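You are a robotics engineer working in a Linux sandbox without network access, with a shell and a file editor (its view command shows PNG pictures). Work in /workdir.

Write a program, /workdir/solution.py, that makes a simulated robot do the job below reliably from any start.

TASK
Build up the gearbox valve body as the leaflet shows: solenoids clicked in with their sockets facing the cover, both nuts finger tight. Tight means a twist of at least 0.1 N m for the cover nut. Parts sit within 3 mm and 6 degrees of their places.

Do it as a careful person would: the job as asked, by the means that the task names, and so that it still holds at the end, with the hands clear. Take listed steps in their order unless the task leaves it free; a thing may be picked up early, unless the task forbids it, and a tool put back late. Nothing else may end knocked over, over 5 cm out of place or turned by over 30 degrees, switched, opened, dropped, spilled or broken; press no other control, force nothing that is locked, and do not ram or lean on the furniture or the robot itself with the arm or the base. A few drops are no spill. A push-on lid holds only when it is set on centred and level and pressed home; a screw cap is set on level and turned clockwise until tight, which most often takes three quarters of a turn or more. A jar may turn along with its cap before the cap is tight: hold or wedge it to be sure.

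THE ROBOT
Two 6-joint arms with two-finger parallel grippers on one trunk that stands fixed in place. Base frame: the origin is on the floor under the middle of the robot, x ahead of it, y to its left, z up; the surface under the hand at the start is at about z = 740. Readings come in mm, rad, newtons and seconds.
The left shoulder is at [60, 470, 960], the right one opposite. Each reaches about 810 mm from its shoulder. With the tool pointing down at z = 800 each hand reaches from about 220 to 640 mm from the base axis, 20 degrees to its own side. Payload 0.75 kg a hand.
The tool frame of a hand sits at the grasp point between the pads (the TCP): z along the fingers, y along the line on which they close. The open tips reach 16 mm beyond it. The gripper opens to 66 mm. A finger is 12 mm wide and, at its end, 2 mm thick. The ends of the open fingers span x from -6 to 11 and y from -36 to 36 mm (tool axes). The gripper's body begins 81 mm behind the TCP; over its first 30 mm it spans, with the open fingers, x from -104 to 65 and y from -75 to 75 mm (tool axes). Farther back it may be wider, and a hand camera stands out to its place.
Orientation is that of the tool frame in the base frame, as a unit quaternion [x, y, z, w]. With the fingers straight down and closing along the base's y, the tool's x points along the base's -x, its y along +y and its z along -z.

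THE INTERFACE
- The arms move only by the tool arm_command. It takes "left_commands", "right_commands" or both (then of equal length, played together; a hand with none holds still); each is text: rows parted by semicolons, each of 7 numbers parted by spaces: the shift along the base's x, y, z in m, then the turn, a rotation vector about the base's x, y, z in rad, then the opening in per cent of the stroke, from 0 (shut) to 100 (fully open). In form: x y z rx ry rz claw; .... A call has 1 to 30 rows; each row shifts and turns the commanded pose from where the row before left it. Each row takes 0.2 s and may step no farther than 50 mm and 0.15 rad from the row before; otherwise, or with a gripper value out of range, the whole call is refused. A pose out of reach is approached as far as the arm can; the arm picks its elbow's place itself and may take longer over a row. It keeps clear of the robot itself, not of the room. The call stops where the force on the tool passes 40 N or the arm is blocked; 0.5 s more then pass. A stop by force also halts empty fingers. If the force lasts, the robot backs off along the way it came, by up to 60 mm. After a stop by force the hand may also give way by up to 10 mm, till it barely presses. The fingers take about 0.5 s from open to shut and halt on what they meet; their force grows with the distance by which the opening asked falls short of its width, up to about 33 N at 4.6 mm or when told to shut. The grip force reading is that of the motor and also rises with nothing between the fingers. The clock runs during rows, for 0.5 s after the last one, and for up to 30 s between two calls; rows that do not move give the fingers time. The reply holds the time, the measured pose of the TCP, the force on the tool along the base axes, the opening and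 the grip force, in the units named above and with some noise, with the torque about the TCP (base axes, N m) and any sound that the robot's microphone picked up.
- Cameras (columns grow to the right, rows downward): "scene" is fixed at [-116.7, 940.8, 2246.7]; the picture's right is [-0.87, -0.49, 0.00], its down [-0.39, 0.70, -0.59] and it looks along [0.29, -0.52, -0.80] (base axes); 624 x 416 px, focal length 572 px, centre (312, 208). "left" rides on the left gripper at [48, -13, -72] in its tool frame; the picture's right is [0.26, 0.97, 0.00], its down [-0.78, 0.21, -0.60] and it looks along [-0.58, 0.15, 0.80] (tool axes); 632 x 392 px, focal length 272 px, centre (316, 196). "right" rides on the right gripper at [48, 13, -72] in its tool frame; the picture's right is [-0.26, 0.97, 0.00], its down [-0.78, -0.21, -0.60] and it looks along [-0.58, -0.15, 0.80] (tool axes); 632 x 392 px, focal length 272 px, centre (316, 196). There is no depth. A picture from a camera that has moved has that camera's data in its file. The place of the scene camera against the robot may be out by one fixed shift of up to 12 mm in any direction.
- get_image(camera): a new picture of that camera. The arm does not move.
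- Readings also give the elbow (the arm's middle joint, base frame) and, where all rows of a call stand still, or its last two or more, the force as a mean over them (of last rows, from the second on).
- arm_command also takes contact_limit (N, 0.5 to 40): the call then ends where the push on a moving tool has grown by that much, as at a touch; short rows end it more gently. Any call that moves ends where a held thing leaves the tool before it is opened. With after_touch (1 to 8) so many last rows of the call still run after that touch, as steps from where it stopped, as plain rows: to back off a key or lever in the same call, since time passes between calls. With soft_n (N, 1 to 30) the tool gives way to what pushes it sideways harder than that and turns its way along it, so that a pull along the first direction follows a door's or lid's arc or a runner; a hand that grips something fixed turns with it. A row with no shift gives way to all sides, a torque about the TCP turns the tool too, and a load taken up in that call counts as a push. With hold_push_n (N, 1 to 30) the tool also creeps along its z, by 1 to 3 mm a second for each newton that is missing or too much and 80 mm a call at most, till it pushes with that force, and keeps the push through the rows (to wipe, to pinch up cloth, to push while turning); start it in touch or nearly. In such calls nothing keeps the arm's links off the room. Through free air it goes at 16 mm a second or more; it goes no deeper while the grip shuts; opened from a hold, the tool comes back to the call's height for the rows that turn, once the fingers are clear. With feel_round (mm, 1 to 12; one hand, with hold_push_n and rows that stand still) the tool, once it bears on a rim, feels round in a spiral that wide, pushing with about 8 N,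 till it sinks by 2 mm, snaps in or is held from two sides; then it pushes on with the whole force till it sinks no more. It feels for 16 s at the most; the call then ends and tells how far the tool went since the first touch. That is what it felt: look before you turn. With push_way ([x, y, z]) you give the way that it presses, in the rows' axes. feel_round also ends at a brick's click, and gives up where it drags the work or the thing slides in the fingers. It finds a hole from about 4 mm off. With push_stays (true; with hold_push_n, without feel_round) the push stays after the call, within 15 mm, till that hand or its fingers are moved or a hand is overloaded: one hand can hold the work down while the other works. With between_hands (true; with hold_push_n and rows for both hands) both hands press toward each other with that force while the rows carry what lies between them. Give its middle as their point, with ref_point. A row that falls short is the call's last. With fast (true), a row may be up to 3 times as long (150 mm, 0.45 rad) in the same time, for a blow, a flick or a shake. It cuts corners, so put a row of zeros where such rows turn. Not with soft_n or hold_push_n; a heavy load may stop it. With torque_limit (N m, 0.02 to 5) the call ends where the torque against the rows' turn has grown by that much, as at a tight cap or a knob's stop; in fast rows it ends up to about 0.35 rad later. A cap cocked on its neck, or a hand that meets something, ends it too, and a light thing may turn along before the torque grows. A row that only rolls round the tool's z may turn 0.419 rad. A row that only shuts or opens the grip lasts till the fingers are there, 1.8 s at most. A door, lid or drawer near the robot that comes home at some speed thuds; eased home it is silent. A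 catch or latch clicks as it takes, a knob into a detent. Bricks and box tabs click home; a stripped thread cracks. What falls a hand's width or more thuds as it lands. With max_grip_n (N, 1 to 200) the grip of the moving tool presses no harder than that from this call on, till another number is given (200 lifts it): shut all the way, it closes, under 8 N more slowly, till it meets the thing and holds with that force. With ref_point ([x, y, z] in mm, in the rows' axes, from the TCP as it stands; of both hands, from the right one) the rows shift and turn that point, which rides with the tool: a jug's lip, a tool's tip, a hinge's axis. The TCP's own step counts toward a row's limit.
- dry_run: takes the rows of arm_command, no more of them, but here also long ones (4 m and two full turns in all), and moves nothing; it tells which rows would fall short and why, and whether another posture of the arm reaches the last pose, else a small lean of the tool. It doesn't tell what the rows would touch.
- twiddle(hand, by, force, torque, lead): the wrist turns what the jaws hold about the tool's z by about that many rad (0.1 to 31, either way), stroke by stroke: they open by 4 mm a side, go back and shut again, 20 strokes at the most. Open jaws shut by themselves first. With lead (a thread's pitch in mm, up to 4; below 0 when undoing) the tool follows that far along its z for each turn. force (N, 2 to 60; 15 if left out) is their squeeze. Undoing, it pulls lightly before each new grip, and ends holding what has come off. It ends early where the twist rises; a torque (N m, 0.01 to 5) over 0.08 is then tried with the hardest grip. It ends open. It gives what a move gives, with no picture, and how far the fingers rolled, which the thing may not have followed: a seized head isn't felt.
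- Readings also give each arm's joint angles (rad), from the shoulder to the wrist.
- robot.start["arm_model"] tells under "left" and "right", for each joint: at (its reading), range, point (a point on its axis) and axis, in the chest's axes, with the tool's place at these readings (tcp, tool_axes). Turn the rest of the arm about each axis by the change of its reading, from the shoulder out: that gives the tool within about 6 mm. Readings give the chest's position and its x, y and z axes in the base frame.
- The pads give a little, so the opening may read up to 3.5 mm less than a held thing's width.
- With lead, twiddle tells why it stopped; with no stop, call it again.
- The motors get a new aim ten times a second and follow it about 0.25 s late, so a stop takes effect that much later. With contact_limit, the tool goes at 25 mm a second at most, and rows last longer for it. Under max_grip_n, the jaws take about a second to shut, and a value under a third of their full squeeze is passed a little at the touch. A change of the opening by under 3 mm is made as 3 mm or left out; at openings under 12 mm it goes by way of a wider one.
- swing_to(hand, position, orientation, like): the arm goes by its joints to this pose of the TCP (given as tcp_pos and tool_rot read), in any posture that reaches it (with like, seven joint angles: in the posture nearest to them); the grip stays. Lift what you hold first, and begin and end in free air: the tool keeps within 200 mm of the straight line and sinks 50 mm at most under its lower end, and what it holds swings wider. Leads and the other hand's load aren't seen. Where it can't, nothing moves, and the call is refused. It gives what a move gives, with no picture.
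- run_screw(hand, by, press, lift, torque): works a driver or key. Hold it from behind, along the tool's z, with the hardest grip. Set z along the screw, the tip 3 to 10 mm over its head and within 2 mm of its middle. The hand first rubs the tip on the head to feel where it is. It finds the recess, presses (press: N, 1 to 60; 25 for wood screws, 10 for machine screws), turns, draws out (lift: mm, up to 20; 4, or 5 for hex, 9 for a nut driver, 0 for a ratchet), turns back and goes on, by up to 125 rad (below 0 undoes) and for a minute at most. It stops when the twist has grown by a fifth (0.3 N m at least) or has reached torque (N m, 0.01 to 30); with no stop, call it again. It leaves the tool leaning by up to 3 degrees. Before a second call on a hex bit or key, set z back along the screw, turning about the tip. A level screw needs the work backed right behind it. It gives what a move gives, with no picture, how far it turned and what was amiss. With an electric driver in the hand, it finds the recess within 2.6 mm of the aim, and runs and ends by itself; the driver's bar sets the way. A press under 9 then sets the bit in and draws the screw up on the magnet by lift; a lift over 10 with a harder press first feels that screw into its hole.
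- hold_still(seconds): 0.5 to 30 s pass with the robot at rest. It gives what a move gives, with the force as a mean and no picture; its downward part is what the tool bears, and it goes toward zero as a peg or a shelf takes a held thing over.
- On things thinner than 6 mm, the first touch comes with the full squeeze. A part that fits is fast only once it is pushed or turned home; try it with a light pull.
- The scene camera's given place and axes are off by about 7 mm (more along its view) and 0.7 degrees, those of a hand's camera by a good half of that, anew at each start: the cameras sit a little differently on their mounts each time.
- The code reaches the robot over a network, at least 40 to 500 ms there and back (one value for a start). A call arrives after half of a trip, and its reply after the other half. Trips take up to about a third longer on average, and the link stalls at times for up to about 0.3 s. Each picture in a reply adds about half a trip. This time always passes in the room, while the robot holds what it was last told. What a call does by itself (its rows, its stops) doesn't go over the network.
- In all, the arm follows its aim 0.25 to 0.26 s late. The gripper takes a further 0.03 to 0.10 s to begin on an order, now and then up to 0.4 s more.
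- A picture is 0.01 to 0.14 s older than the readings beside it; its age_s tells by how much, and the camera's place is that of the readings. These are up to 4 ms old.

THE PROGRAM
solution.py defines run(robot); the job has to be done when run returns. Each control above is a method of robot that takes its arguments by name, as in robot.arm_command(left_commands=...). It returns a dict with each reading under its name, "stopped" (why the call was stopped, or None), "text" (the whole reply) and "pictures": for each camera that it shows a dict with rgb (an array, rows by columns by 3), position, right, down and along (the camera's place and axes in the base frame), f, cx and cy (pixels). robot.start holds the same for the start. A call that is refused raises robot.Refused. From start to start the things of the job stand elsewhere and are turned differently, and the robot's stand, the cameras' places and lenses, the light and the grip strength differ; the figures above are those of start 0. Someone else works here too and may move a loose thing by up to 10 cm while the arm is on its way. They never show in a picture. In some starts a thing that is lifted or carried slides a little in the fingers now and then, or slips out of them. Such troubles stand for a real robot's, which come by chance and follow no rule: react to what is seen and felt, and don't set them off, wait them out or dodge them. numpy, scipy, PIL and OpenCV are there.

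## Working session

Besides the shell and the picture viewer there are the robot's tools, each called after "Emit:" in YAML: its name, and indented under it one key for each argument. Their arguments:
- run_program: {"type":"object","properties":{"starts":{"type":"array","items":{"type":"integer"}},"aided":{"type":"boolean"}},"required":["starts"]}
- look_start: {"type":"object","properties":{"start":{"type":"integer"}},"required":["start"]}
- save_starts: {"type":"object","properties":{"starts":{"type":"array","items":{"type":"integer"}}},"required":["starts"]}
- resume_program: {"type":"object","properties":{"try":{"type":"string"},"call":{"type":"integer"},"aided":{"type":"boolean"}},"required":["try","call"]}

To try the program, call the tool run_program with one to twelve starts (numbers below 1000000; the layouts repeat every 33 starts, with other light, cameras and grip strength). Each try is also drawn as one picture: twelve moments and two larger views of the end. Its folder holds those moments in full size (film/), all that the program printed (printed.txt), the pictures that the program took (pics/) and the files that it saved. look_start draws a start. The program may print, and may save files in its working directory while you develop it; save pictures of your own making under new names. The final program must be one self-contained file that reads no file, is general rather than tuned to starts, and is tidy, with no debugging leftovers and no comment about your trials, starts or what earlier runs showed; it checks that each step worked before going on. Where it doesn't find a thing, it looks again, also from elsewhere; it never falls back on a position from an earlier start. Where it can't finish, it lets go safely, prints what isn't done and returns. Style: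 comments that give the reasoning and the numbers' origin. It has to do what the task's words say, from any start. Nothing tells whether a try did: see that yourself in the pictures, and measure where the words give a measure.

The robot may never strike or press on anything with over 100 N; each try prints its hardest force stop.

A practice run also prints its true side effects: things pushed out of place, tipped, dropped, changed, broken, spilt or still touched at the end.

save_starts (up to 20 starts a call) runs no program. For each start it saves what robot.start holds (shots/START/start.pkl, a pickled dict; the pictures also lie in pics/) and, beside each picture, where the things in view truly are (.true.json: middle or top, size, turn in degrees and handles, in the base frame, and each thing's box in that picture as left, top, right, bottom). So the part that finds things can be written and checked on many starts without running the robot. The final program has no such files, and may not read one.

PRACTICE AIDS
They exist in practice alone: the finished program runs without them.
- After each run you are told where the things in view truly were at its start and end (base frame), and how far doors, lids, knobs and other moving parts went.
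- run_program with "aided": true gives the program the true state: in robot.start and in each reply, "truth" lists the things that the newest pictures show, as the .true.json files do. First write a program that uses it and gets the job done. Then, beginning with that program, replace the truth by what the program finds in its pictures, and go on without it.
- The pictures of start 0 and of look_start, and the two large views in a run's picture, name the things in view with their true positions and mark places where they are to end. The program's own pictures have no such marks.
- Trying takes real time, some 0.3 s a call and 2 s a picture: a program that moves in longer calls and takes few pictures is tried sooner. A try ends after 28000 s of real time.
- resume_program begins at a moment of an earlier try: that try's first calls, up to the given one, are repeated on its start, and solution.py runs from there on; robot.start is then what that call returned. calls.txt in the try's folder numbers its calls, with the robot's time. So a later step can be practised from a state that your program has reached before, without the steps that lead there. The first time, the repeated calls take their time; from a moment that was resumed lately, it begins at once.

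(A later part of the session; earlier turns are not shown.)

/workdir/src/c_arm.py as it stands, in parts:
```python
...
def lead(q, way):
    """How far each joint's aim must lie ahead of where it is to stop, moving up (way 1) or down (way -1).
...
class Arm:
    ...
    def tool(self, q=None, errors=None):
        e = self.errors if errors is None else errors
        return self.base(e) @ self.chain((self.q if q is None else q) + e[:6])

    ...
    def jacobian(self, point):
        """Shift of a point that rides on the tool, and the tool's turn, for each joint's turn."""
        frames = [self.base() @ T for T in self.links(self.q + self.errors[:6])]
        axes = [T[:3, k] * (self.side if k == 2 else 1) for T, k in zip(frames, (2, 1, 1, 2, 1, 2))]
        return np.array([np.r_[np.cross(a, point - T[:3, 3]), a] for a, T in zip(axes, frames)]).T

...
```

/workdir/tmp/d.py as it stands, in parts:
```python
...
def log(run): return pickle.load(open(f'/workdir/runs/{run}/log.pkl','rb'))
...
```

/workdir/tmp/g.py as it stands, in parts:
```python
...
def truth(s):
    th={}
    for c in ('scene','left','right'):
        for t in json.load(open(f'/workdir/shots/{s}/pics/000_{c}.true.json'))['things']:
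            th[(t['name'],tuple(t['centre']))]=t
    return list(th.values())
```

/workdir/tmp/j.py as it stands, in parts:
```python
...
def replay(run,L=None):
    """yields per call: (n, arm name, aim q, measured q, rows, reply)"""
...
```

```bash
cd /workdir/tmp; python - <<'E'
from d import *
for r in ('019_start20','019_start2','019_start7'):
  L=log(r); last=None
  for e in L:
    if e[0]=='call' and e[4].get('truth') and 50<e[1]<110:
        t=[t for t in e[4]['truth'] if 'cover' in str(t) and 'nut' not in str(t)]
        if t:
            s=str({k:v for k,v in t[0].items() if 'box' not in k and 'size' not in k})
            if s!=last: print(r,e[1],s); last=s
  for e in L:
    if e[0]=='call' and 63<e[1]<70 and 'left_opening' in e[4]: print(e[1],e[4]['left_opening'],e[4]['left_gripper_force'],e[4]['left_wrist_force'],e[4]['left_moment'],e[4]['left_tcp_pos'], [l for l in e[4]['text'].split('\n') if 'sound' in l or 'heard' in l])
E
```

```text
019_start20 51 {'name': 'accumulator cover', 'centre': [639.0, 278.0, 755.0], 'yaw': -128.0, 'tilt': 0, 'foot_top_z': [740.0, 770.0]}
019_start20 66 {'name': 'accumulator cover', 'centre': [635.0, 280.0, 756.0], 'yaw': -129.0, 'tilt': 3, 'foot_top_z': [740.0, 772.0]}
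019_start20 67 {'name': 'accumulator cover', 'centre': [621.0, 286.0, 788.0], 'yaw': -129.0, 'tilt': 3, 'foot_top_z': [770.0, 807.0]}
019_start20 68 {'name': 'accumulator cover', 'centre': [615.0, 287.0, 755.0], 'yaw': -127.0, 'tilt': 0, 'foot_top_z': [740.0, 770.0]}
019_start20 89 {'name': 'accumulator cover', 'centre': [614.0, 288.0, 759.0], 'yaw': -127.0, 'tilt': 1, 'foot_top_z': [743.0, 775.0]}
019_start20 90 {'name': 'accumulator cover', 'centre': [492.0, 55.0, 871.0], 'yaw': 114.0, 'tilt': 2, 'foot_top_z': [854.0, 888.0]}
019_start20 91 {'name': 'accumulator cover', 'centre': [455.0, 15.0, 845.0], 'yaw': 90.0, 'tilt': 1, 'foot_top_z': [829.0, 861.0]}
019_start20 93 {'name': 'accumulator cover', 'centre': [456.0, 14.0, 843.0], 'yaw': 89.0, 'tilt': 0, 'foot_top_z': [828.0, 859.0]}
019_start20 94 {'name': 'accumulator cover', 'centre': [459.0, 13.0, 846.0], 'yaw': 89.0, 'tilt': 1, 'foot_top_z': [830.0, 863.0]}
019_start20 95 {'name': 'accumulator cover', 'centre': [458.0, 14.0, 848.0], 'yaw': 90.0, 'tilt': 1, 'foot_top_z': [831.0, 864.0]}
019_start20 96 {'name': 'accumulator cover', 'centre': [460.0, 11.0, 844.0], 'yaw': 90.0, 'tilt': 0, 'foot_top_z': [829.0, 859.0]}
019_start20 97 {'name': 'accumulator cover', 'centre': [458.0, 14.0, 842.0], 'yaw': 90.0, 'tilt': 0, 'foot_top_z': [827.0, 857.0]}
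019_start20 98 {'name': 'accumulator cover', 'centre': [458.0, 13.0, 844.0], 'yaw': 90.0, 'tilt': 0, 'foot_top_z': [828.0, 859.0]}
019_start20 99 {'name': 'accumulator cover', 'centre': [458.0, 14.0, 832.0], 'yaw': 90.0, 'tilt': 1, 'foot_top_z': [816.0, 849.0]}
019_start20 101 {'name': 'accumulator cover', 'centre': [457.0, 15.0, 818.0], 'yaw': 90.0, 'tilt': 0, 'foot_top_z': [803.0, 834.0]}
019_start20 102 {'name': 'accumulator cover', 'centre': [458.0, 15.0, 808.0], 'yaw': 90.0, 'tilt': 0, 'foot_top_z': [792.0, 823.0]}
019_start20 103 {'name': 'accumulator cover', 'centre': [457.0, 15.0, 807.0], 'yaw': 90.0, 'tilt': 0, 'foot_top_z': [792.0, 822.0]}
64 62.1 0.0 [2.0, -0.8, 1.2] [0.01, 0.09, 0.04] [637.2, 274.7, 766.9] []
65 45.0 31.3 [0.3, -0.1, 5.4] [0.04, 0.1, 0.03] [637.5, 274.8, 766.0] []
66 44.0 28.8 [3.1, -1.5, -5.2] [0.03, -0.09, -0.03] [633.2, 276.6, 768.5] []
67 43.8 27.2 [2.5, -0.7, -2.2] [0.02, 0.07, 0.01] [620.6, 282.2, 800.8] []
68 0.0 24.3 [5.9, -2.1, 0.2] [0.01, 0.15, 0.04] [621.5, 281.5, 832.2] []
69 0.0 24.1 [1.3, -0.2, -1.6] [0.01, -0.11, -0.02] [621.0, 280.5, 852.3] []
019_start2 51 {'name': 'accumulator cover', 'centre': [696.0, 295.0, 755.0], 'yaw': -101.0, 'tilt': 0, 'foot_top_z': [740.0, 770.0]}
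019_start2 66 {'name': 'accumulator cover', 'centre': [695.0, 295.0, 756.0], 'yaw': -101.0, 'tilt': 2, 'foot_top_z': [740.0, 771.0]}
019_start2 67 {'name': 'accumulator cover', 'centre': [695.0, 295.0, 759.0], 'yaw': -100.0, 'tilt': 11, 'foot_top_z': [740.0, 778.0]}
019_start2 68 {'name': 'accumulator cover', 'centre': [683.0, 300.0, 796.0], 'yaw': -100.0, 'tilt': 8, 'foot_top_z': [777.0, 815.0]}
019_start2 69 {'name': 'accumulator cover', 'centre': [680.0, 301.0, 816.0], 'yaw': -100.0, 'tilt': 7, 'foot_top_z': [797.0, 835.0]}
64 61.9 0.0 [0.6, -0.4, 1.4] [0.05, 0.12, 0.0] [689.9, 292.9, 769.7] []
65 61.9 0.1 [1.1, -0.1, 1.6] [0.06, 0.08, 0.0] [689.6, 292.8, 768.6] []
66 48.5 28.5 [-3.4, 0.8, 7.3] [0.0, 0.43, -0.04] [690.4, 294.3, 769.0] []
67 45.4 26.6 [4.0, -0.7, -3.0] [0.03, -0.07, -0.02] [688.3, 294.8, 776.6] []
68 44.6 24.5 [0.8, -0.1, -2.4] [0.01, 0.12, 0.02] [678.2, 299.1, 815.2] []
69 44.6 24.7 [3.2, -0.3, -6.6] [0.02, -0.07, 0.01] [675.6, 300.1, 835.0] []
019_start7 51 {'name': 'accumulator cover', 'centre': [669.0, 131.0, 755.0], 'yaw': -80.0, 'tilt': 0, 'foot_top_z': [740.0, 770.0]}
019_start7 65 {'name': 'accumulator cover', 'centre': [670.0, 130.0, 756.0], 'yaw': -78.0, 'tilt': 3, 'foot_top_z': [740.0, 772.0]}
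019_start7 66 {'name': 'accumulator cover', 'centre': [689.0, 131.0, 755.0], 'yaw': -75.0, 'tilt': 0, 'foot_top_z': [740.0, 770.0]}
64 61.9 0.0 [-5.5, 4.1, 2.6] [0.07, 0.14, 0.01] [656.1, 123.7, 781.1] []
65 48.4 27.8 [-6.8, 4.3, 2.7] [-0.06, 0.07, -0.13] [657.9, 123.3, 784.1] []
66 0.0 21.9 [1.5, -2.2, -0.9] [0.06, 0.11, 0.05] [656.4, 122.8, 794.5] []
67 0.0 21.4 [7.0, -4.2, -2.3] [-0.02, -0.12, -0.01] [656.0, 122.3, 814.9] []
68 66.1 0.0 [0.7, -2.8, 1.1] [-0.06, -0.08, -0.02] [211.0, 294.2, 955.4] []
```

```bash
cd /workdir/tmp; ls ../runs | tr '\n' ' '; cat > t2.py <<'E'
from j import *
rows=[]
for r in sys.argv[1:]:
    out,A=replay(r); sync={'left':True,'right':True}; lastq={}
    for n,name,aim,q,nr,rep in out:
        if nr==0: sync[name]=True
        if nr<0 or rep['stopped']: sync[name]=False
        if sync[name] and name in lastq:
            a=A[name]; a.q=q; a.errors[:]=0; T=a.tool(); J=a.jacobian(T[:3,3]); J[:3]/=1000
            tau=J.T@np.r_[rep[name+'_wrist_force'],rep[name+'_moment']]
            up=lead(q,np.ones(6))[1]; dn=lead(q,-np.ones(6))[1]
            rows.append((n,(aim-q)[1]*1e3,(up+dn)/2*1e3,dn*1e3,tau[1],(q-lastq[name])[1]*1e3,rep[name+'_opening'],nr,r))
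        lastq[name]=q
rows.sort(key=lambda x:x[1])
for x in rows[:45]: print(x[0],np.array(x[1:8]),x[8])
E
OMP_NUM_THREADS=1 python t2.py 016_start0 016_start7 019_start0 019_start20 019_start2 019_start7
```

```text
004_start0 005_start0 006_start0 007_start0 007_start14 007_start18 007_start7 008_start0 008_start14 008_start7 009_start0 010_start0 010_start12 010_start18 011_start0 012_start0 013_start0 014_start0 015_start1 015_start15 015_start2 015_start20 015_start24 015_start31 015_start7 015_start8 016_start0 016_start7 017_start0 018_start0 019_start0 019_start2 019_start20 019_start7 219 [-97.32 -21.71 -36.41  10.52  -6.55  26.6    8.  ] 016_start7
614 [-97.1  -25.19 -41.99   9.06  -4.55  12.2    4.  ] 019_start20
662 [-95.11 -25.17 -41.94   1.55   1.4   28.     1.  ] 019_start20
586 [-95.1  -26.35 -44.02  -0.84 182.42  66.     5.  ] 019_start0
629 [-93.53 -25.15 -41.94   0.2    1.84  28.     1.  ] 019_start20
663 [-92.89 -25.16 -41.94  -0.97  -2.21  12.2    1.  ] 019_start20
628 [-91.69 -25.14 -41.92   8.64  18.14  12.    18.  ] 019_start20
639 [-90.4  -25.14 -41.91   4.54  20.94  12.    18.  ] 019_start20
221 [-89.26 -21.93 -36.81  11.33  -2.04  26.8    0.  ] 016_start7
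656 [-88.32 -25.1  -41.84   0.11   1.97  28.     1.  ] 019_start20
640 [-87.8  -25.12 -41.88   1.06  -2.61  28.     1.  ] 019_start20
643 [-87.67 -25.11 -41.86   0.28  -1.09  28.     1.  ] 019_start20
659 [-87.25 -25.11 -41.87   1.52   0.25  28.     1.  ] 019_start20
658 [-86.99 -25.11 -41.87   5.86   1.86  12.    18.  ] 019_start20
664 [-86.85 -25.13 -41.9    7.11  -6.03  12.    18.  ] 019_start20
625 [-86.12 -25.09 -41.84   0.08  -7.79  28.     1.  ] 019_start20
621 [-85.88 -25.13 -41.9    2.36  12.39  12.    18.  ] 019_start20
622 [-85.27 -25.12 -41.88   1.03  -0.61  28.     1.  ] 019_start20
657 [-85.14 -25.07 -41.81  -0.61  -3.17  12.2    1.  ] 019_start20
730 [-85.08 -26.31 -43.97  -1.01 181.76  66.     5.  ] 019_start0
451 [-84.64 -26.24 -43.86   0.82 199.51  65.9    5.  ] 019_start20
653 [-83.91 -25.11 -41.87   0.5    1.52  28.     1.  ] 019_start20
665 [-83.79 -25.14 -41.92   0.94  -3.05  28.     1.  ] 019_start20
658 [-83.22 -26.29 -43.94   0.28 176.    66.     5.  ] 019_start0
652 [-82.95 -25.06 -41.79   0.97   0.31  28.     1.  ] 019_start20
651 [-82.57 -25.05 -41.78   0.29 -11.27  28.     1.  ] 019_start20
620 [-82.07 -26.16 -43.71   1.01 138.95  66.     5.  ] 019_start0
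618 [-80.92 -25.1  -41.85  -0.82 -45.54  28.2    1.  ] 019_start20
619 [-80.78 -25.08 -41.82  -0.89  -2.    28.2    1.  ] 019_start20
644 [-77.06 -25.04 -41.76  -0.47 -14.3   28.     1.  ] 019_start20
514 [-76.93 -26.27 -43.91   0.59 171.01  66.     5.  ] 019_start0
802 [-75.95 -26.27 -43.91  -1.17 180.36  66.     5.  ] 019_start0
668 [-75.56 -25.05 -41.76  -0.09   1.81  28.     1.  ] 019_start20
635 [-74.42 -25.02 -41.74  -0.25  -7.7   28.     1.  ] 019_start20
636 [-74.   -25.01 -41.72  -0.53  -0.27  28.     1.  ] 019_start20
626 [-73.87 -24.98 -41.67  -0.67 -16.43  28.     1.  ] 019_start20
627 [-73.57 -24.98 -41.67  -0.38  -0.3   12.2    1.  ] 019_start20
620 [-73.51 -25.02 -41.73  -0.34  -7.27  12.     1.  ] 019_start20
608 [-72.44 -25.07 -41.82   0.64   1.82  12.2    1.  ] 019_start20
633 [-71.48 -24.99 -41.68   1.08   1.53  28.     1.  ] 019_start20
616 [-71.48 -25.45 -42.39   1.95   3.59  28.2    1.  ] 019_start20
671 [-71.4  -25.02 -41.72   2.3    0.52  12.     1.  ] 019_start20
670 [-70.88 -25.01 -41.71   0.6   -0.05  28.     1.  ] 019_start20
617 [-70.85 -25.42 -42.34  -0.59  -0.65  28.2   14.  ] 019_start20
632 [-70.38 -24.98 -41.67  -0.5  -14.51  28.     1.  ] 019_start20
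```

```bash
cd /workdir; cat tmp/build.sh; cat > solution.py <<'E'
import numpy as np
def run(robot):
    def go(rows):
        r=robot.arm_command(left_commands=';'.join(' '.join(str(v) for v in row)+' 0' for row in rows))
        print(round(r['t'],1),r['left_tcp_pos'],np.round(r['left_joint angles'],3).tolist(),r['left_wrist_force'],r['left_moment'],r['left_opening'],r['stopped'])
        return r
    Z=[0]*6
    go([Z]*3)
    for i in range(8):
        go([[0,0,.005,0,0,0]]*2+[Z]*3)
    go([Z]*10)
    for i in range(4):
        go([[-.0047,.0016,0,0,0,0]]*3+[Z]*3)
    for i in range(3):
        go([[0,0,-.005,0,0,0]]*2+[Z]*3)
E
```

```text
#!/bin/bash
cd /workdir/src; cat [a-h]_*.py $1 z_dev.py > ../solution.py; python3 -m py_compile ../solution.py; rm -rf ../__pycache__
```

Emit:
resume_program:
  try: "019_start20"
  call: 66

```text
start 20: the program ran to its end; ended at 137 s after 17 calls; force stops 0; side effects: none; picture: runs/020_start20/film.png
truly, at the start (base frame, mm): accumulator piston middle [580.0, -220.0, 752.0], turned -58.0 degrees; coil spring middle [459.0, -334.0, 762.0], turned -62.0 degrees; accumulator piston middle [554.0, -294.0, 752.0], turned -115.0 degrees; coil spring middle [482.0, -378.0, 762.0], turned -62.0 degrees; accumulator piston middle [569.0, -358.0, 752.0], turned -97.0 degrees; coil spring middle [435.0, -290.0, 762.0], turned -62.0 degrees; oil screen middle [384.0, -300.0, 766.0], turned -62.0 degrees; oil screen middle [403.0, -335.0, 766.0], turned -62.0 degrees; feed pipe middle [434.0, -394.0, 772.0], turned -62.0 degrees; accumulator cover middle [639.0, 278.0, 755.0], turned -128.0 degrees; shift solenoid middle [481.0, 300.0, 781.0], turned -92.0 degrees; shift solenoid middle [480.0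, 250.0, 781.0], turned -92.0 degrees; shift solenoid middle [478.0, 200.0, 781.0], turned -92.0 degrees; shift solenoid middle [417.0, 302.0, 781.0], turned -92.0 degrees; shift solenoid middle [416.0, 252.0, 781.0], turned -92.0 degrees; shift solenoid middle [414.0, 202.0, 781.0], turned -92.0 degrees
truly, at the end (base frame, mm): accumulator piston middle [580.0, -220.0, 752.0], turned -58.0 degrees; coil spring middle [459.0, -334.0, 762.0], turned -62.0 degrees; accumulator piston middle [554.0, -294.0, 752.0], turned -115.0 degrees; coil spring middle [482.0, -378.0, 762.0], turned -62.0 degrees; accumulator piston middle [569.0, -358.0, 752.0], turned -97.0 degrees; coil spring middle [435.0, -290.0, 762.0], turned -62.0 degrees; oil screen middle [384.0, -300.0, 766.0], turned -62.0 degrees; oil screen middle [403.0, -335.0, 766.0], turned -62.0 degrees; feed pipe middle [434.0, -394.0, 772.0], turned -62.0 degrees; accumulator cover middle [639.0, 276.0, 755.0], turned -132.0 degrees; shift solenoid middle [478.0, 200.0, 781.0], turned -92.0 degrees; shift solenoid middle [417.0, 302.0, 781.0], turned -92.0 degrees; shift solenoid middle [416.0, 252.0, 781.0], turned -92.0 degrees; shift solenoid middle [414.0, 202.0, 781.0], turned -92.0 degrees; cover nut middle [643.0, -194.0, 746.0], turned -118.0 degrees; cover nut middle [623.0, -322.0, 746.0], turned -63.0 degrees
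108.9 [633.1, 276.6, 768.5] [0.405, 1.021, 0.0, 0.913, -0.283, 1.042, 1.431] [3.8, -1.2, -5.9] [0.0, -0.12, -0.06] 44.0 None
110.5 [630.9, 277.4, 770.9] [0.405, 1.018, 0.0, 0.911, -0.279, 1.059, 1.429] [3.0, -1.3, -7.1] [-0.02, -0.08, -0.04] 43.8 None
112.1 [630.7, 277.3, 782.2] [0.405, 1.0, 0.0, 0.906, -0.276, 1.082, 1.421] [1.1, -0.2, -7.2] [-0.03, -0.12, -0.06] 43.8 None
113.7 [631.3, 277.0, 790.3] [0.405, 0.991, 0.0, 0.895, -0.272, 1.103, 1.417] [1.1, -0.6, -7.2] [-0.03, -0.12, -0.04] 43.8 None
115.3 [632.0, 276.5, 800.2] [0.405, 0.979, 0.0, 0.885, -0.269, 1.124, 1.41] [0.8, -0.3, -7.3] [0.0, -0.1, -0.02] 43.8 None
117.3 [635.7, 274.8, 824.0] [0.405, 0.942, 0.0, 0.878, -0.267, 1.14, 1.403] [-3.0, 1.2, 0.6] [-0.02, -0.09, -0.01] 0.0 stopped in row 5 (left hand): the held thing left the tool; the commanded pose is now the measured one
118.9 [633.8, 275.9, 825.2] [0.405, 0.942, 0.0, 0.873, -0.265, 1.159, 1.398] [-2.3, -0.2, -1.9] [-0.01, -0.11, -0.04] 0.0 None
120.5 [633.4, 276.2, 829.9] [0.405, 0.942, 0.0, 0.855, -0.262, 1.185, 1.393] [-1.8, 0.8, -2.1] [-0.02, -0.14, -0.01] 0.0 None
122.1 [632.6, 276.5, 837.0] [0.405, 0.939, 0.0, 0.838, -0.26, 1.213, 1.388] [0.6, 0.2, -3.2] [0.01, -0.06, -0.05] 0.0 None
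124.8 [632.6, 276.5, 837.0] [0.405, 0.939, 0.0, 0.838, -0.26, 1.213, 1.388] [0.0, -0.4, -3.0] [0.0, -0.1, -0.04] 0.0 None
126.6 [621.0, 280.6, 841.4] [0.407, 0.862, 0.0, 0.97, -0.264, 1.147, 1.401] [10.3, -4.4, -1.4] [0.04, 0.13, 0.0] 0.0 None
128.4 [608.3, 284.8, 844.2] [0.408, 0.801, 0.0, 1.077, -0.271, 1.103, 1.419] [8.9, -4.1, -1.1] [-0.02, 0.08, -0.01] 0.0 None
130.2 [594.0, 291.1, 845.9] [0.408, 0.738, 0.0, 1.189, -0.278, 1.054, 1.436] [8.4, -3.6, -1.9] [-0.01, 0.09, 0.05] 0.0 None
132.0 [580.5, 296.8, 846.9] [0.408, 0.684, 0.0, 1.288, -0.286, 1.011, 1.45] [6.7, -3.4, -1.8] [0.03, 0.11, 0.01] 0.0 None
133.6 [579.8, 296.2, 842.0] [0.41, 0.684, 0.0, 1.306, -0.291, 0.984, 1.461] [4.4, -2.5, -0.8] [0.04, 0.1, 0.06] 0.0 None
135.2 [580.3, 295.3, 839.8] [0.412, 0.684, 0.0, 1.314, -0.295, 0.965, 1.471] [2.9, -2.2, 0.9] [0.02, 0.09, 0.03] 0.0 None
136.8 [581.0, 294.1, 833.9] [0.414, 0.691, 0.0, 1.325, -0.302, 0.939, 1.484] [0.8, -0.2, 1.0] [0.02, 0.07, 0.03] 0.0 None
```

```bash
cd /workdir/tmp; cat g.py; cat a32.py
```

```text
import numpy as np, pickle, json
def load(s): return pickle.load(open(f'/workdir/shots/{s}/start.pkl','rb'))
def ray(p,u,v):
    d=np.array(p['along'])+np.array(p['right'])*(u-p['cx'])/p['f']+np.array(p['down'])*(v-p['cy'])/p['f']
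    return d/np.linalg.norm(d)
def hit(p,u,v,z):
    d=ray(p,u,v); o=np.array(p['position']); return o+d*(z-o[2])/d[2]
def proj(p,X):
    d=np.asarray(X,float)-np.array(p['position'])
    return np.stack([p['cx']+p['f']*(d@np.array(p['right']))/(d@np.array(p['along'])),p['cy']+p['f']*(d@np.array(p['down']))/(d@np.array(p['along']))],-1)
def truth(s):
    th={}
    for c in ('scene','left','right'):
        for t in json.load(open(f'/workdir/shots/{s}/pics/000_{c}.true.json'))['things']:
            th[(t['name'],tuple(t['centre']))]=t
    return list(th.values())
from d import *
from g import truth, load
KINDS={k.name:k for k in (SOLENOID,SCREEN,PIPE,PISTON,SPRING,COVER,NUT)}
class R: pass
for s in map(int,sys.argv[1:]):
    r=R(); r.start=load(s); TR=truth(s); arms=[Arm(r,'left'),Arm(r,'right')]
    ys=np.mean([t['centre'][1] for t in TR if 'solenoid' in t['name']])
    by=80 if ys>300 else -20
    body=[t for t in TR if 'body' in t['name']]
    for a in arms: a.errors[12:14]=[-2.5,30-by]
    B=Bench()
    for t in TR:
        K=KINDS.get(t['name'].split()[1])
        if not K: continue
        T=at(t['centre'][0]-492.5,t['centre'][1]-by,K.stored)@rz((t['yaw']+90)*DEG)@at(4.5 if K is SOLENOID else 0)
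        B.loose.append(Part(K,'x',T,K.floor))
        if K.floor>TABLE: B.trays.append(post(*T[:2,3],32,TABLE,K.floor))
    out=[]; t0=time.time()
    for seat in LEAFLET:
        parts=[p for p in B.loose if p.kind is seat.kind][:1]
        if not parts: out.append(seat.kind.name[:3]+'?'); continue
        parts[0].paint=seat.paint; o=seat.kind.name[:3]
        for k in range(3):
            try: c=plan(B,arms,parts,seat)
            except Trouble: o+=' FAIL'; B.loose.remove(parts[0]); break
            o+=' %s%d%s/%.0f'%(c.arm.name[0].upper(),round(c.grip[1]/DEG),'~%d'%round(c.grip[2]/DEG) if c.grip[2] else '',c.cost); c.part.T=c.seat.T
            if c.seat is seat: B.loose.remove(c.part); B.fitted.append(c.part); break
        out.append(o)
    print(s,by,round(ys),'%.0fs'%(time.time()-t0),'|'.join(out))
```

```bash
cd /workdir/tmp; cat > t3.py <<'E'
from g import *
out=[]
for s in range(33):
    TR=truth(s); c=[t for t in TR if t['name']=='accumulator cover']
    so=np.array([t['centre'][:2] for t in TR if 'solenoid' in t['name']]); by=80 if so[:,1].mean()>300 else -20
    if not c: print(s,'none'); continue
    c=c[0]; p=np.array(c['centre'][:2]); d=p-[60,470]
    out.append((np.hypot(*d),s,by,p,c['yaw'],np.degrees(np.arctan2(d[1],d[0])),so.mean(0).round(),so[:,0].max(), [(t['name'],t['centre']) for t in TR if 'leaf' in t['name']]))
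for o in sorted(out,key=lambda o:-o[0]): print('%.0f'%o[0],*o[1:5],'%.0f'%o[5],*o[6:])
E
python t3.py
```

```text
698 12 -20 [673. 136.] -89.0 -29 [442. 240.] 483.0 []
697 7 -20 [669. 131.] -80.0 -29 [421. 274.] 474.0 []
685 30 -20 [689. 200.] -97.0 -23 [377. 198.] 429.0 []
672 11 80 [701. 269.] -93.0 -17 [482. 403.] 536.0 []
660 2 80 [696. 295.] -101.0 -15 [492. 372.] 530.0 []
649 13 80 [677. 269.] -68.0 -18 [456. 400.] 510.0 []
646 31 80 [694. 347.] -85.0 -11 [494. 404.] 530.0 []
624 29 80 [651. 269.] -62.0 -19 [406. 388.] 453.0 []
624 15 80 [676. 371.] -103.0 -9 [441. 356.] 478.0 []
619 27 -20 [654. 295.] -68.0 -16 [407. 260.] 440.0 []
614 8 80 [657. 326.] -98.0 -14 [441. 388.] 481.0 []
612 32 80 [663. 368.] -90.0 -10 [443. 360.] 492.0 []
610 16 80 [633. 260.] -97.0 -20 [353. 342.] 385.0 []
610 20 -20 [639. 278.] -128.0 -18 [448. 251.] 481.0 []
606 23 -20 [619. 236.] -98.0 -23 [428. 261.] 482.0 []
599 24 80 [654. 389.] -60.0 -8 [374. 305.] 423.0 []
596 4 80 [647. 368.] -69.0 -10 [441. 374.] 473.0 []
595 26 80 [622. 276.] -67.0 -19 [444. 406.] 494.0 []
591 9 80 [643. 373.] -119.0 -9 [404. 372.] 455.0 []
585 1 80 [636. 365.] -77.0 -10 [416. 348.] 472.0 []
575 19 -20 [613. 314.] -57.0 -16 [390. 241.] 429.0 []
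573 21 80 [614. 324.] -76.0 -15 [421. 353.] 459.0 []
571 28 80 [614. 332.] -90.0 -14 [449. 392.] 504.0 []
565 0 80 [609. 335.] -104.0 -14 [414. 409.] 468.0 []
563 3 80 [617. 391.] -97.0 -8 [469. 373.] 525.0 []
554 14 80 [597. 334.] -84.0 -14 [374. 331.] 420.0 []
552 17 80 [593. 325.] -113.0 -15 [425. 394.] 461.0 []
538 10 80 [593. 395.] -122.0 -8 [409. 387.] 447.0 []
527 5 80 [582. 398.] -87.0 -8 [447. 318.] 485.0 []
522 22 80 [579. 412.] -56.0 -6 [395. 370.] 440.0 []
506 25 80 [559. 389.] -111.0 -9 [396. 363.] 435.0 []
490 6 80 [548. 426.] -100.0 -5 [372. 362.] 410.0 []
483 18 80 [527. 346.] -79.0 -15 [362. 378.] 418.0 []
```

```bash
cd /workdir; cat > solution.py <<'E'
import numpy as np
from scipy.spatial.transform import Rotation
def run(robot):
    def go(rows,**k):
        r=robot.arm_command(left_commands=';'.join(' '.join(str(v) for v in row)+' 0' for row in rows),**k)
        print(round(r['t'],1),r['left_tcp_pos'],r['left_joint angles'][6],r['left_wrist_force'],r['left_moment'],r['left_opening'],r['left_gripper_force'],(r['stopped'] or '')[:60],[l for l in r['text'].split('\n') if 'hear' in l or 'sound' in l or 'crack' in l])
        return r
    Z=[0]*6
    r=go([Z]*2)
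    z=Rotation.from_quat(r['left_tool_rot']).as_matrix()[:,2]
    for i in range(26):
        r=go([[0,0,0,*(0.07*z)]]+[Z]*2)
        if r['stopped']: break
E
```

```text
(no output)
```

Emit:
resume_program:
  try: "019_start20"
  call: 422

```text
start 20: the program ran to its end; ended at 660 s after 27 calls; force stops 2, the hardest at 48 N; side effects: none; picture: runs/021_start20/film.png
truly, at the start (base frame, mm): accumulator piston middle [580.0, -220.0, 752.0], turned -58.0 degrees; coil spring middle [459.0, -334.0, 762.0], turned -62.0 degrees; accumulator piston middle [554.0, -294.0, 752.0], turned -115.0 degrees; coil spring middle [482.0, -378.0, 762.0], turned -62.0 degrees; accumulator piston middle [569.0, -358.0, 752.0], turned -97.0 degrees; coil spring middle [435.0, -290.0, 762.0], turned -62.0 degrees; oil screen middle [384.0, -300.0, 766.0], turned -62.0 degrees; oil screen middle [403.0, -335.0, 766.0], turned -62.0 degrees; feed pipe middle [434.0, -394.0, 772.0], turned -62.0 degrees; accumulator cover middle [639.0, 278.0, 755.0], turned -128.0 degrees; shift solenoid middle [481.0, 300.0, 781.0], turned -92.0 degrees; shift solenoid middle [480.0, 250.0, 781.0], turned -92.0 degrees; shift solenoid middle [478.0, 200.0, 781.0], turned -92.0 degrees; shift solenoid middle [417.0, 302.0, 781.0], turned -92.0 degrees; shift solenoid middle [416.0, 252.0, 781.0], turned -92.0 degrees; shift solenoid middle [414.0, 202.0, 781.0], turned -92.0 degrees
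truly, at the end (base frame, mm): accumulator piston middle [580.0, -220.0, 752.0], turned -58.0 degrees; coil spring middle [459.0, -334.0, 762.0], turned -62.0 degrees; accumulator piston middle [554.0, -294.0, 752.0], turned -115.0 degrees; coil spring middle [482.0, -378.0, 762.0], turned -62.0 degrees; accumulator piston middle [569.0, -358.0, 752.0], turned -97.0 degrees; coil spring middle [435.0, -290.0, 762.0], turned -62.0 degrees; oil screen middle [384.0, -300.0, 766.0], turned -62.0 degrees; oil screen middle [403.0, -335.0, 766.0], turned -62.0 degrees; feed pipe middle [434.0, -394.0, 772.0], turned -62.0 degrees; accumulator cover middle [459.0, 15.0, 807.0], turned 90.0 degrees; solenoid holder middle [452.0, 251.0, 755.0], turned -92.0 degrees; spring holder middle [437.0, -345.0, 749.0], turned -62.0 degrees; valve body leaflet middle [781.0, -127.0, 873.0], turned -88.0 degrees
628.5 [454.0, 57.2, 844.7] 2.204 [5.5, -7.0, -0.5] [0.1, 0.08, 0.01] 0.0 24.1  []
629.8 [454.3, 56.3, 852.9] 2.135 [-5.1, 6.3, -0.4] [-0.01, -0.08, 0.02] 0.0 23.9  []
631.0 [453.5, 56.1, 847.6] 2.066 [6.3, -5.7, 0.1] [0.12, 0.03, 0.02] 0.0 24.0  []
632.2 [452.7, 56.4, 845.3] 1.995 [-1.3, 2.2, -1.4] [-0.12, -0.11, 0.01] 0.0 24.9  []
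633.4 [452.9, 56.1, 848.3] 1.925 [4.8, -4.2, 0.3] [0.11, 0.08, 0.01] 0.0 24.5  []
634.6 [452.6, 56.1, 845.9] 1.857 [5.8, -6.8, -0.3] [0.08, 0.03, 0.03] 0.0 24.6  []
635.8 [451.5, 56.9, 845.6] 1.78 [-3.5, 4.2, -1.5] [-0.08, -0.09, 0.0] 0.0 24.4  []
637.0 [451.5, 55.9, 849.0] 1.712 [-2.5, 1.6, 0.3] [0.07, -0.03, 0.01] 0.0 24.2  []
638.2 [452.0, 56.4, 849.0] 1.644 [-3.9, 5.9, -1.3] [-0.04, -0.08, 0.0] 0.0 24.9  []
639.4 [452.9, 55.3, 854.0] 1.574 [-7.1, 7.7, -0.2] [-0.07, -0.11, 0.02] 0.0 24.1  []
640.6 [453.5, 54.8, 852.4] 1.496 [3.8, -3.9, 0.9] [0.06, 0.08, 0.02] 0.0 24.5  []
641.8 [451.7, 55.9, 849.5] 1.429 [-4.6, 5.8, 0.0] [-0.06, -0.12, 0.02] 0.0 24.4  []
643.0 [452.4, 55.1, 854.2] 1.363 [-0.3, 0.9, 0.3] [0.05, 0.02, -0.01] 0.0 24.5  []
644.2 [451.4, 55.9, 849.9] 1.292 [1.3, -2.7, -0.1] [0.04, 0.02, -0.02] 0.0 24.5  []
645.4 [451.0, 56.1, 849.1] 1.22 [1.6, -1.7, 0.5] [0.09, 0.05, 0.03] 0.0 24.1  []
646.6 [451.9, 54.8, 852.3] 1.15 [3.6, -4.6, 0.6] [0.1, 0.04, 0.01] 0.0 24.2  []
647.8 [452.1, 54.5, 855.0] 1.077 [-6.2, 6.0, -0.4] [-0.08, -0.06, -0.01] 0.0 24.4  []
649.0 [452.6, 54.1, 854.9] 1.005 [-6.3, 6.3, -0.7] [-0.1, -0.1, -0.03] 0.0 23.9  []
650.2 [452.5, 54.5, 854.6] 0.939 [-6.0, 6.4, 0.4] [-0.13, -0.05, -0.02] 0.0 24.2  []
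651.4 [452.5, 54.4, 851.0] 0.862 [2.8, -3.3, 0.8] [0.07, 0.12, 0.0] 0.0 24.2  []
652.6 [453.0, 55.3, 850.4] 0.794 [2.9, -3.3, 0.9] [0.12, 0.09, 0.01] 0.0 23.9  []
653.8 [453.4, 55.3, 854.3] 0.724 [-4.9, 4.9, 0.0] [-0.09, -0.04, -0.03] 0.0 24.4  []
655.1 [453.0, 55.9, 846.8] 0.653 [2.8, -2.6, -0.2] [0.04, 0.03, 0.02] 0.0 24.0  []
656.4 [453.6, 54.5, 855.0] 0.576 [-3.2, 3.6, -0.6] [-0.12, -0.07, -0.01] 0.0 24.7  []
657.5 [453.9, 54.7, 855.9] 0.511 [-0.9, 1.8, -0.1] [-0.1, -0.06, -0.01] 0.0 24.7  []
658.8 [453.7, 55.2, 855.8] 0.436 [-1.9, 2.1, 0.8] [0.03, 0.01, 0.02] 0.0 25.0  []
660.0 [453.6, 55.4, 855.9] 0.374 [-1.9, -0.2, 0.4] [-0.04, 0.0, 0.01] 0.0 23.8  []
```

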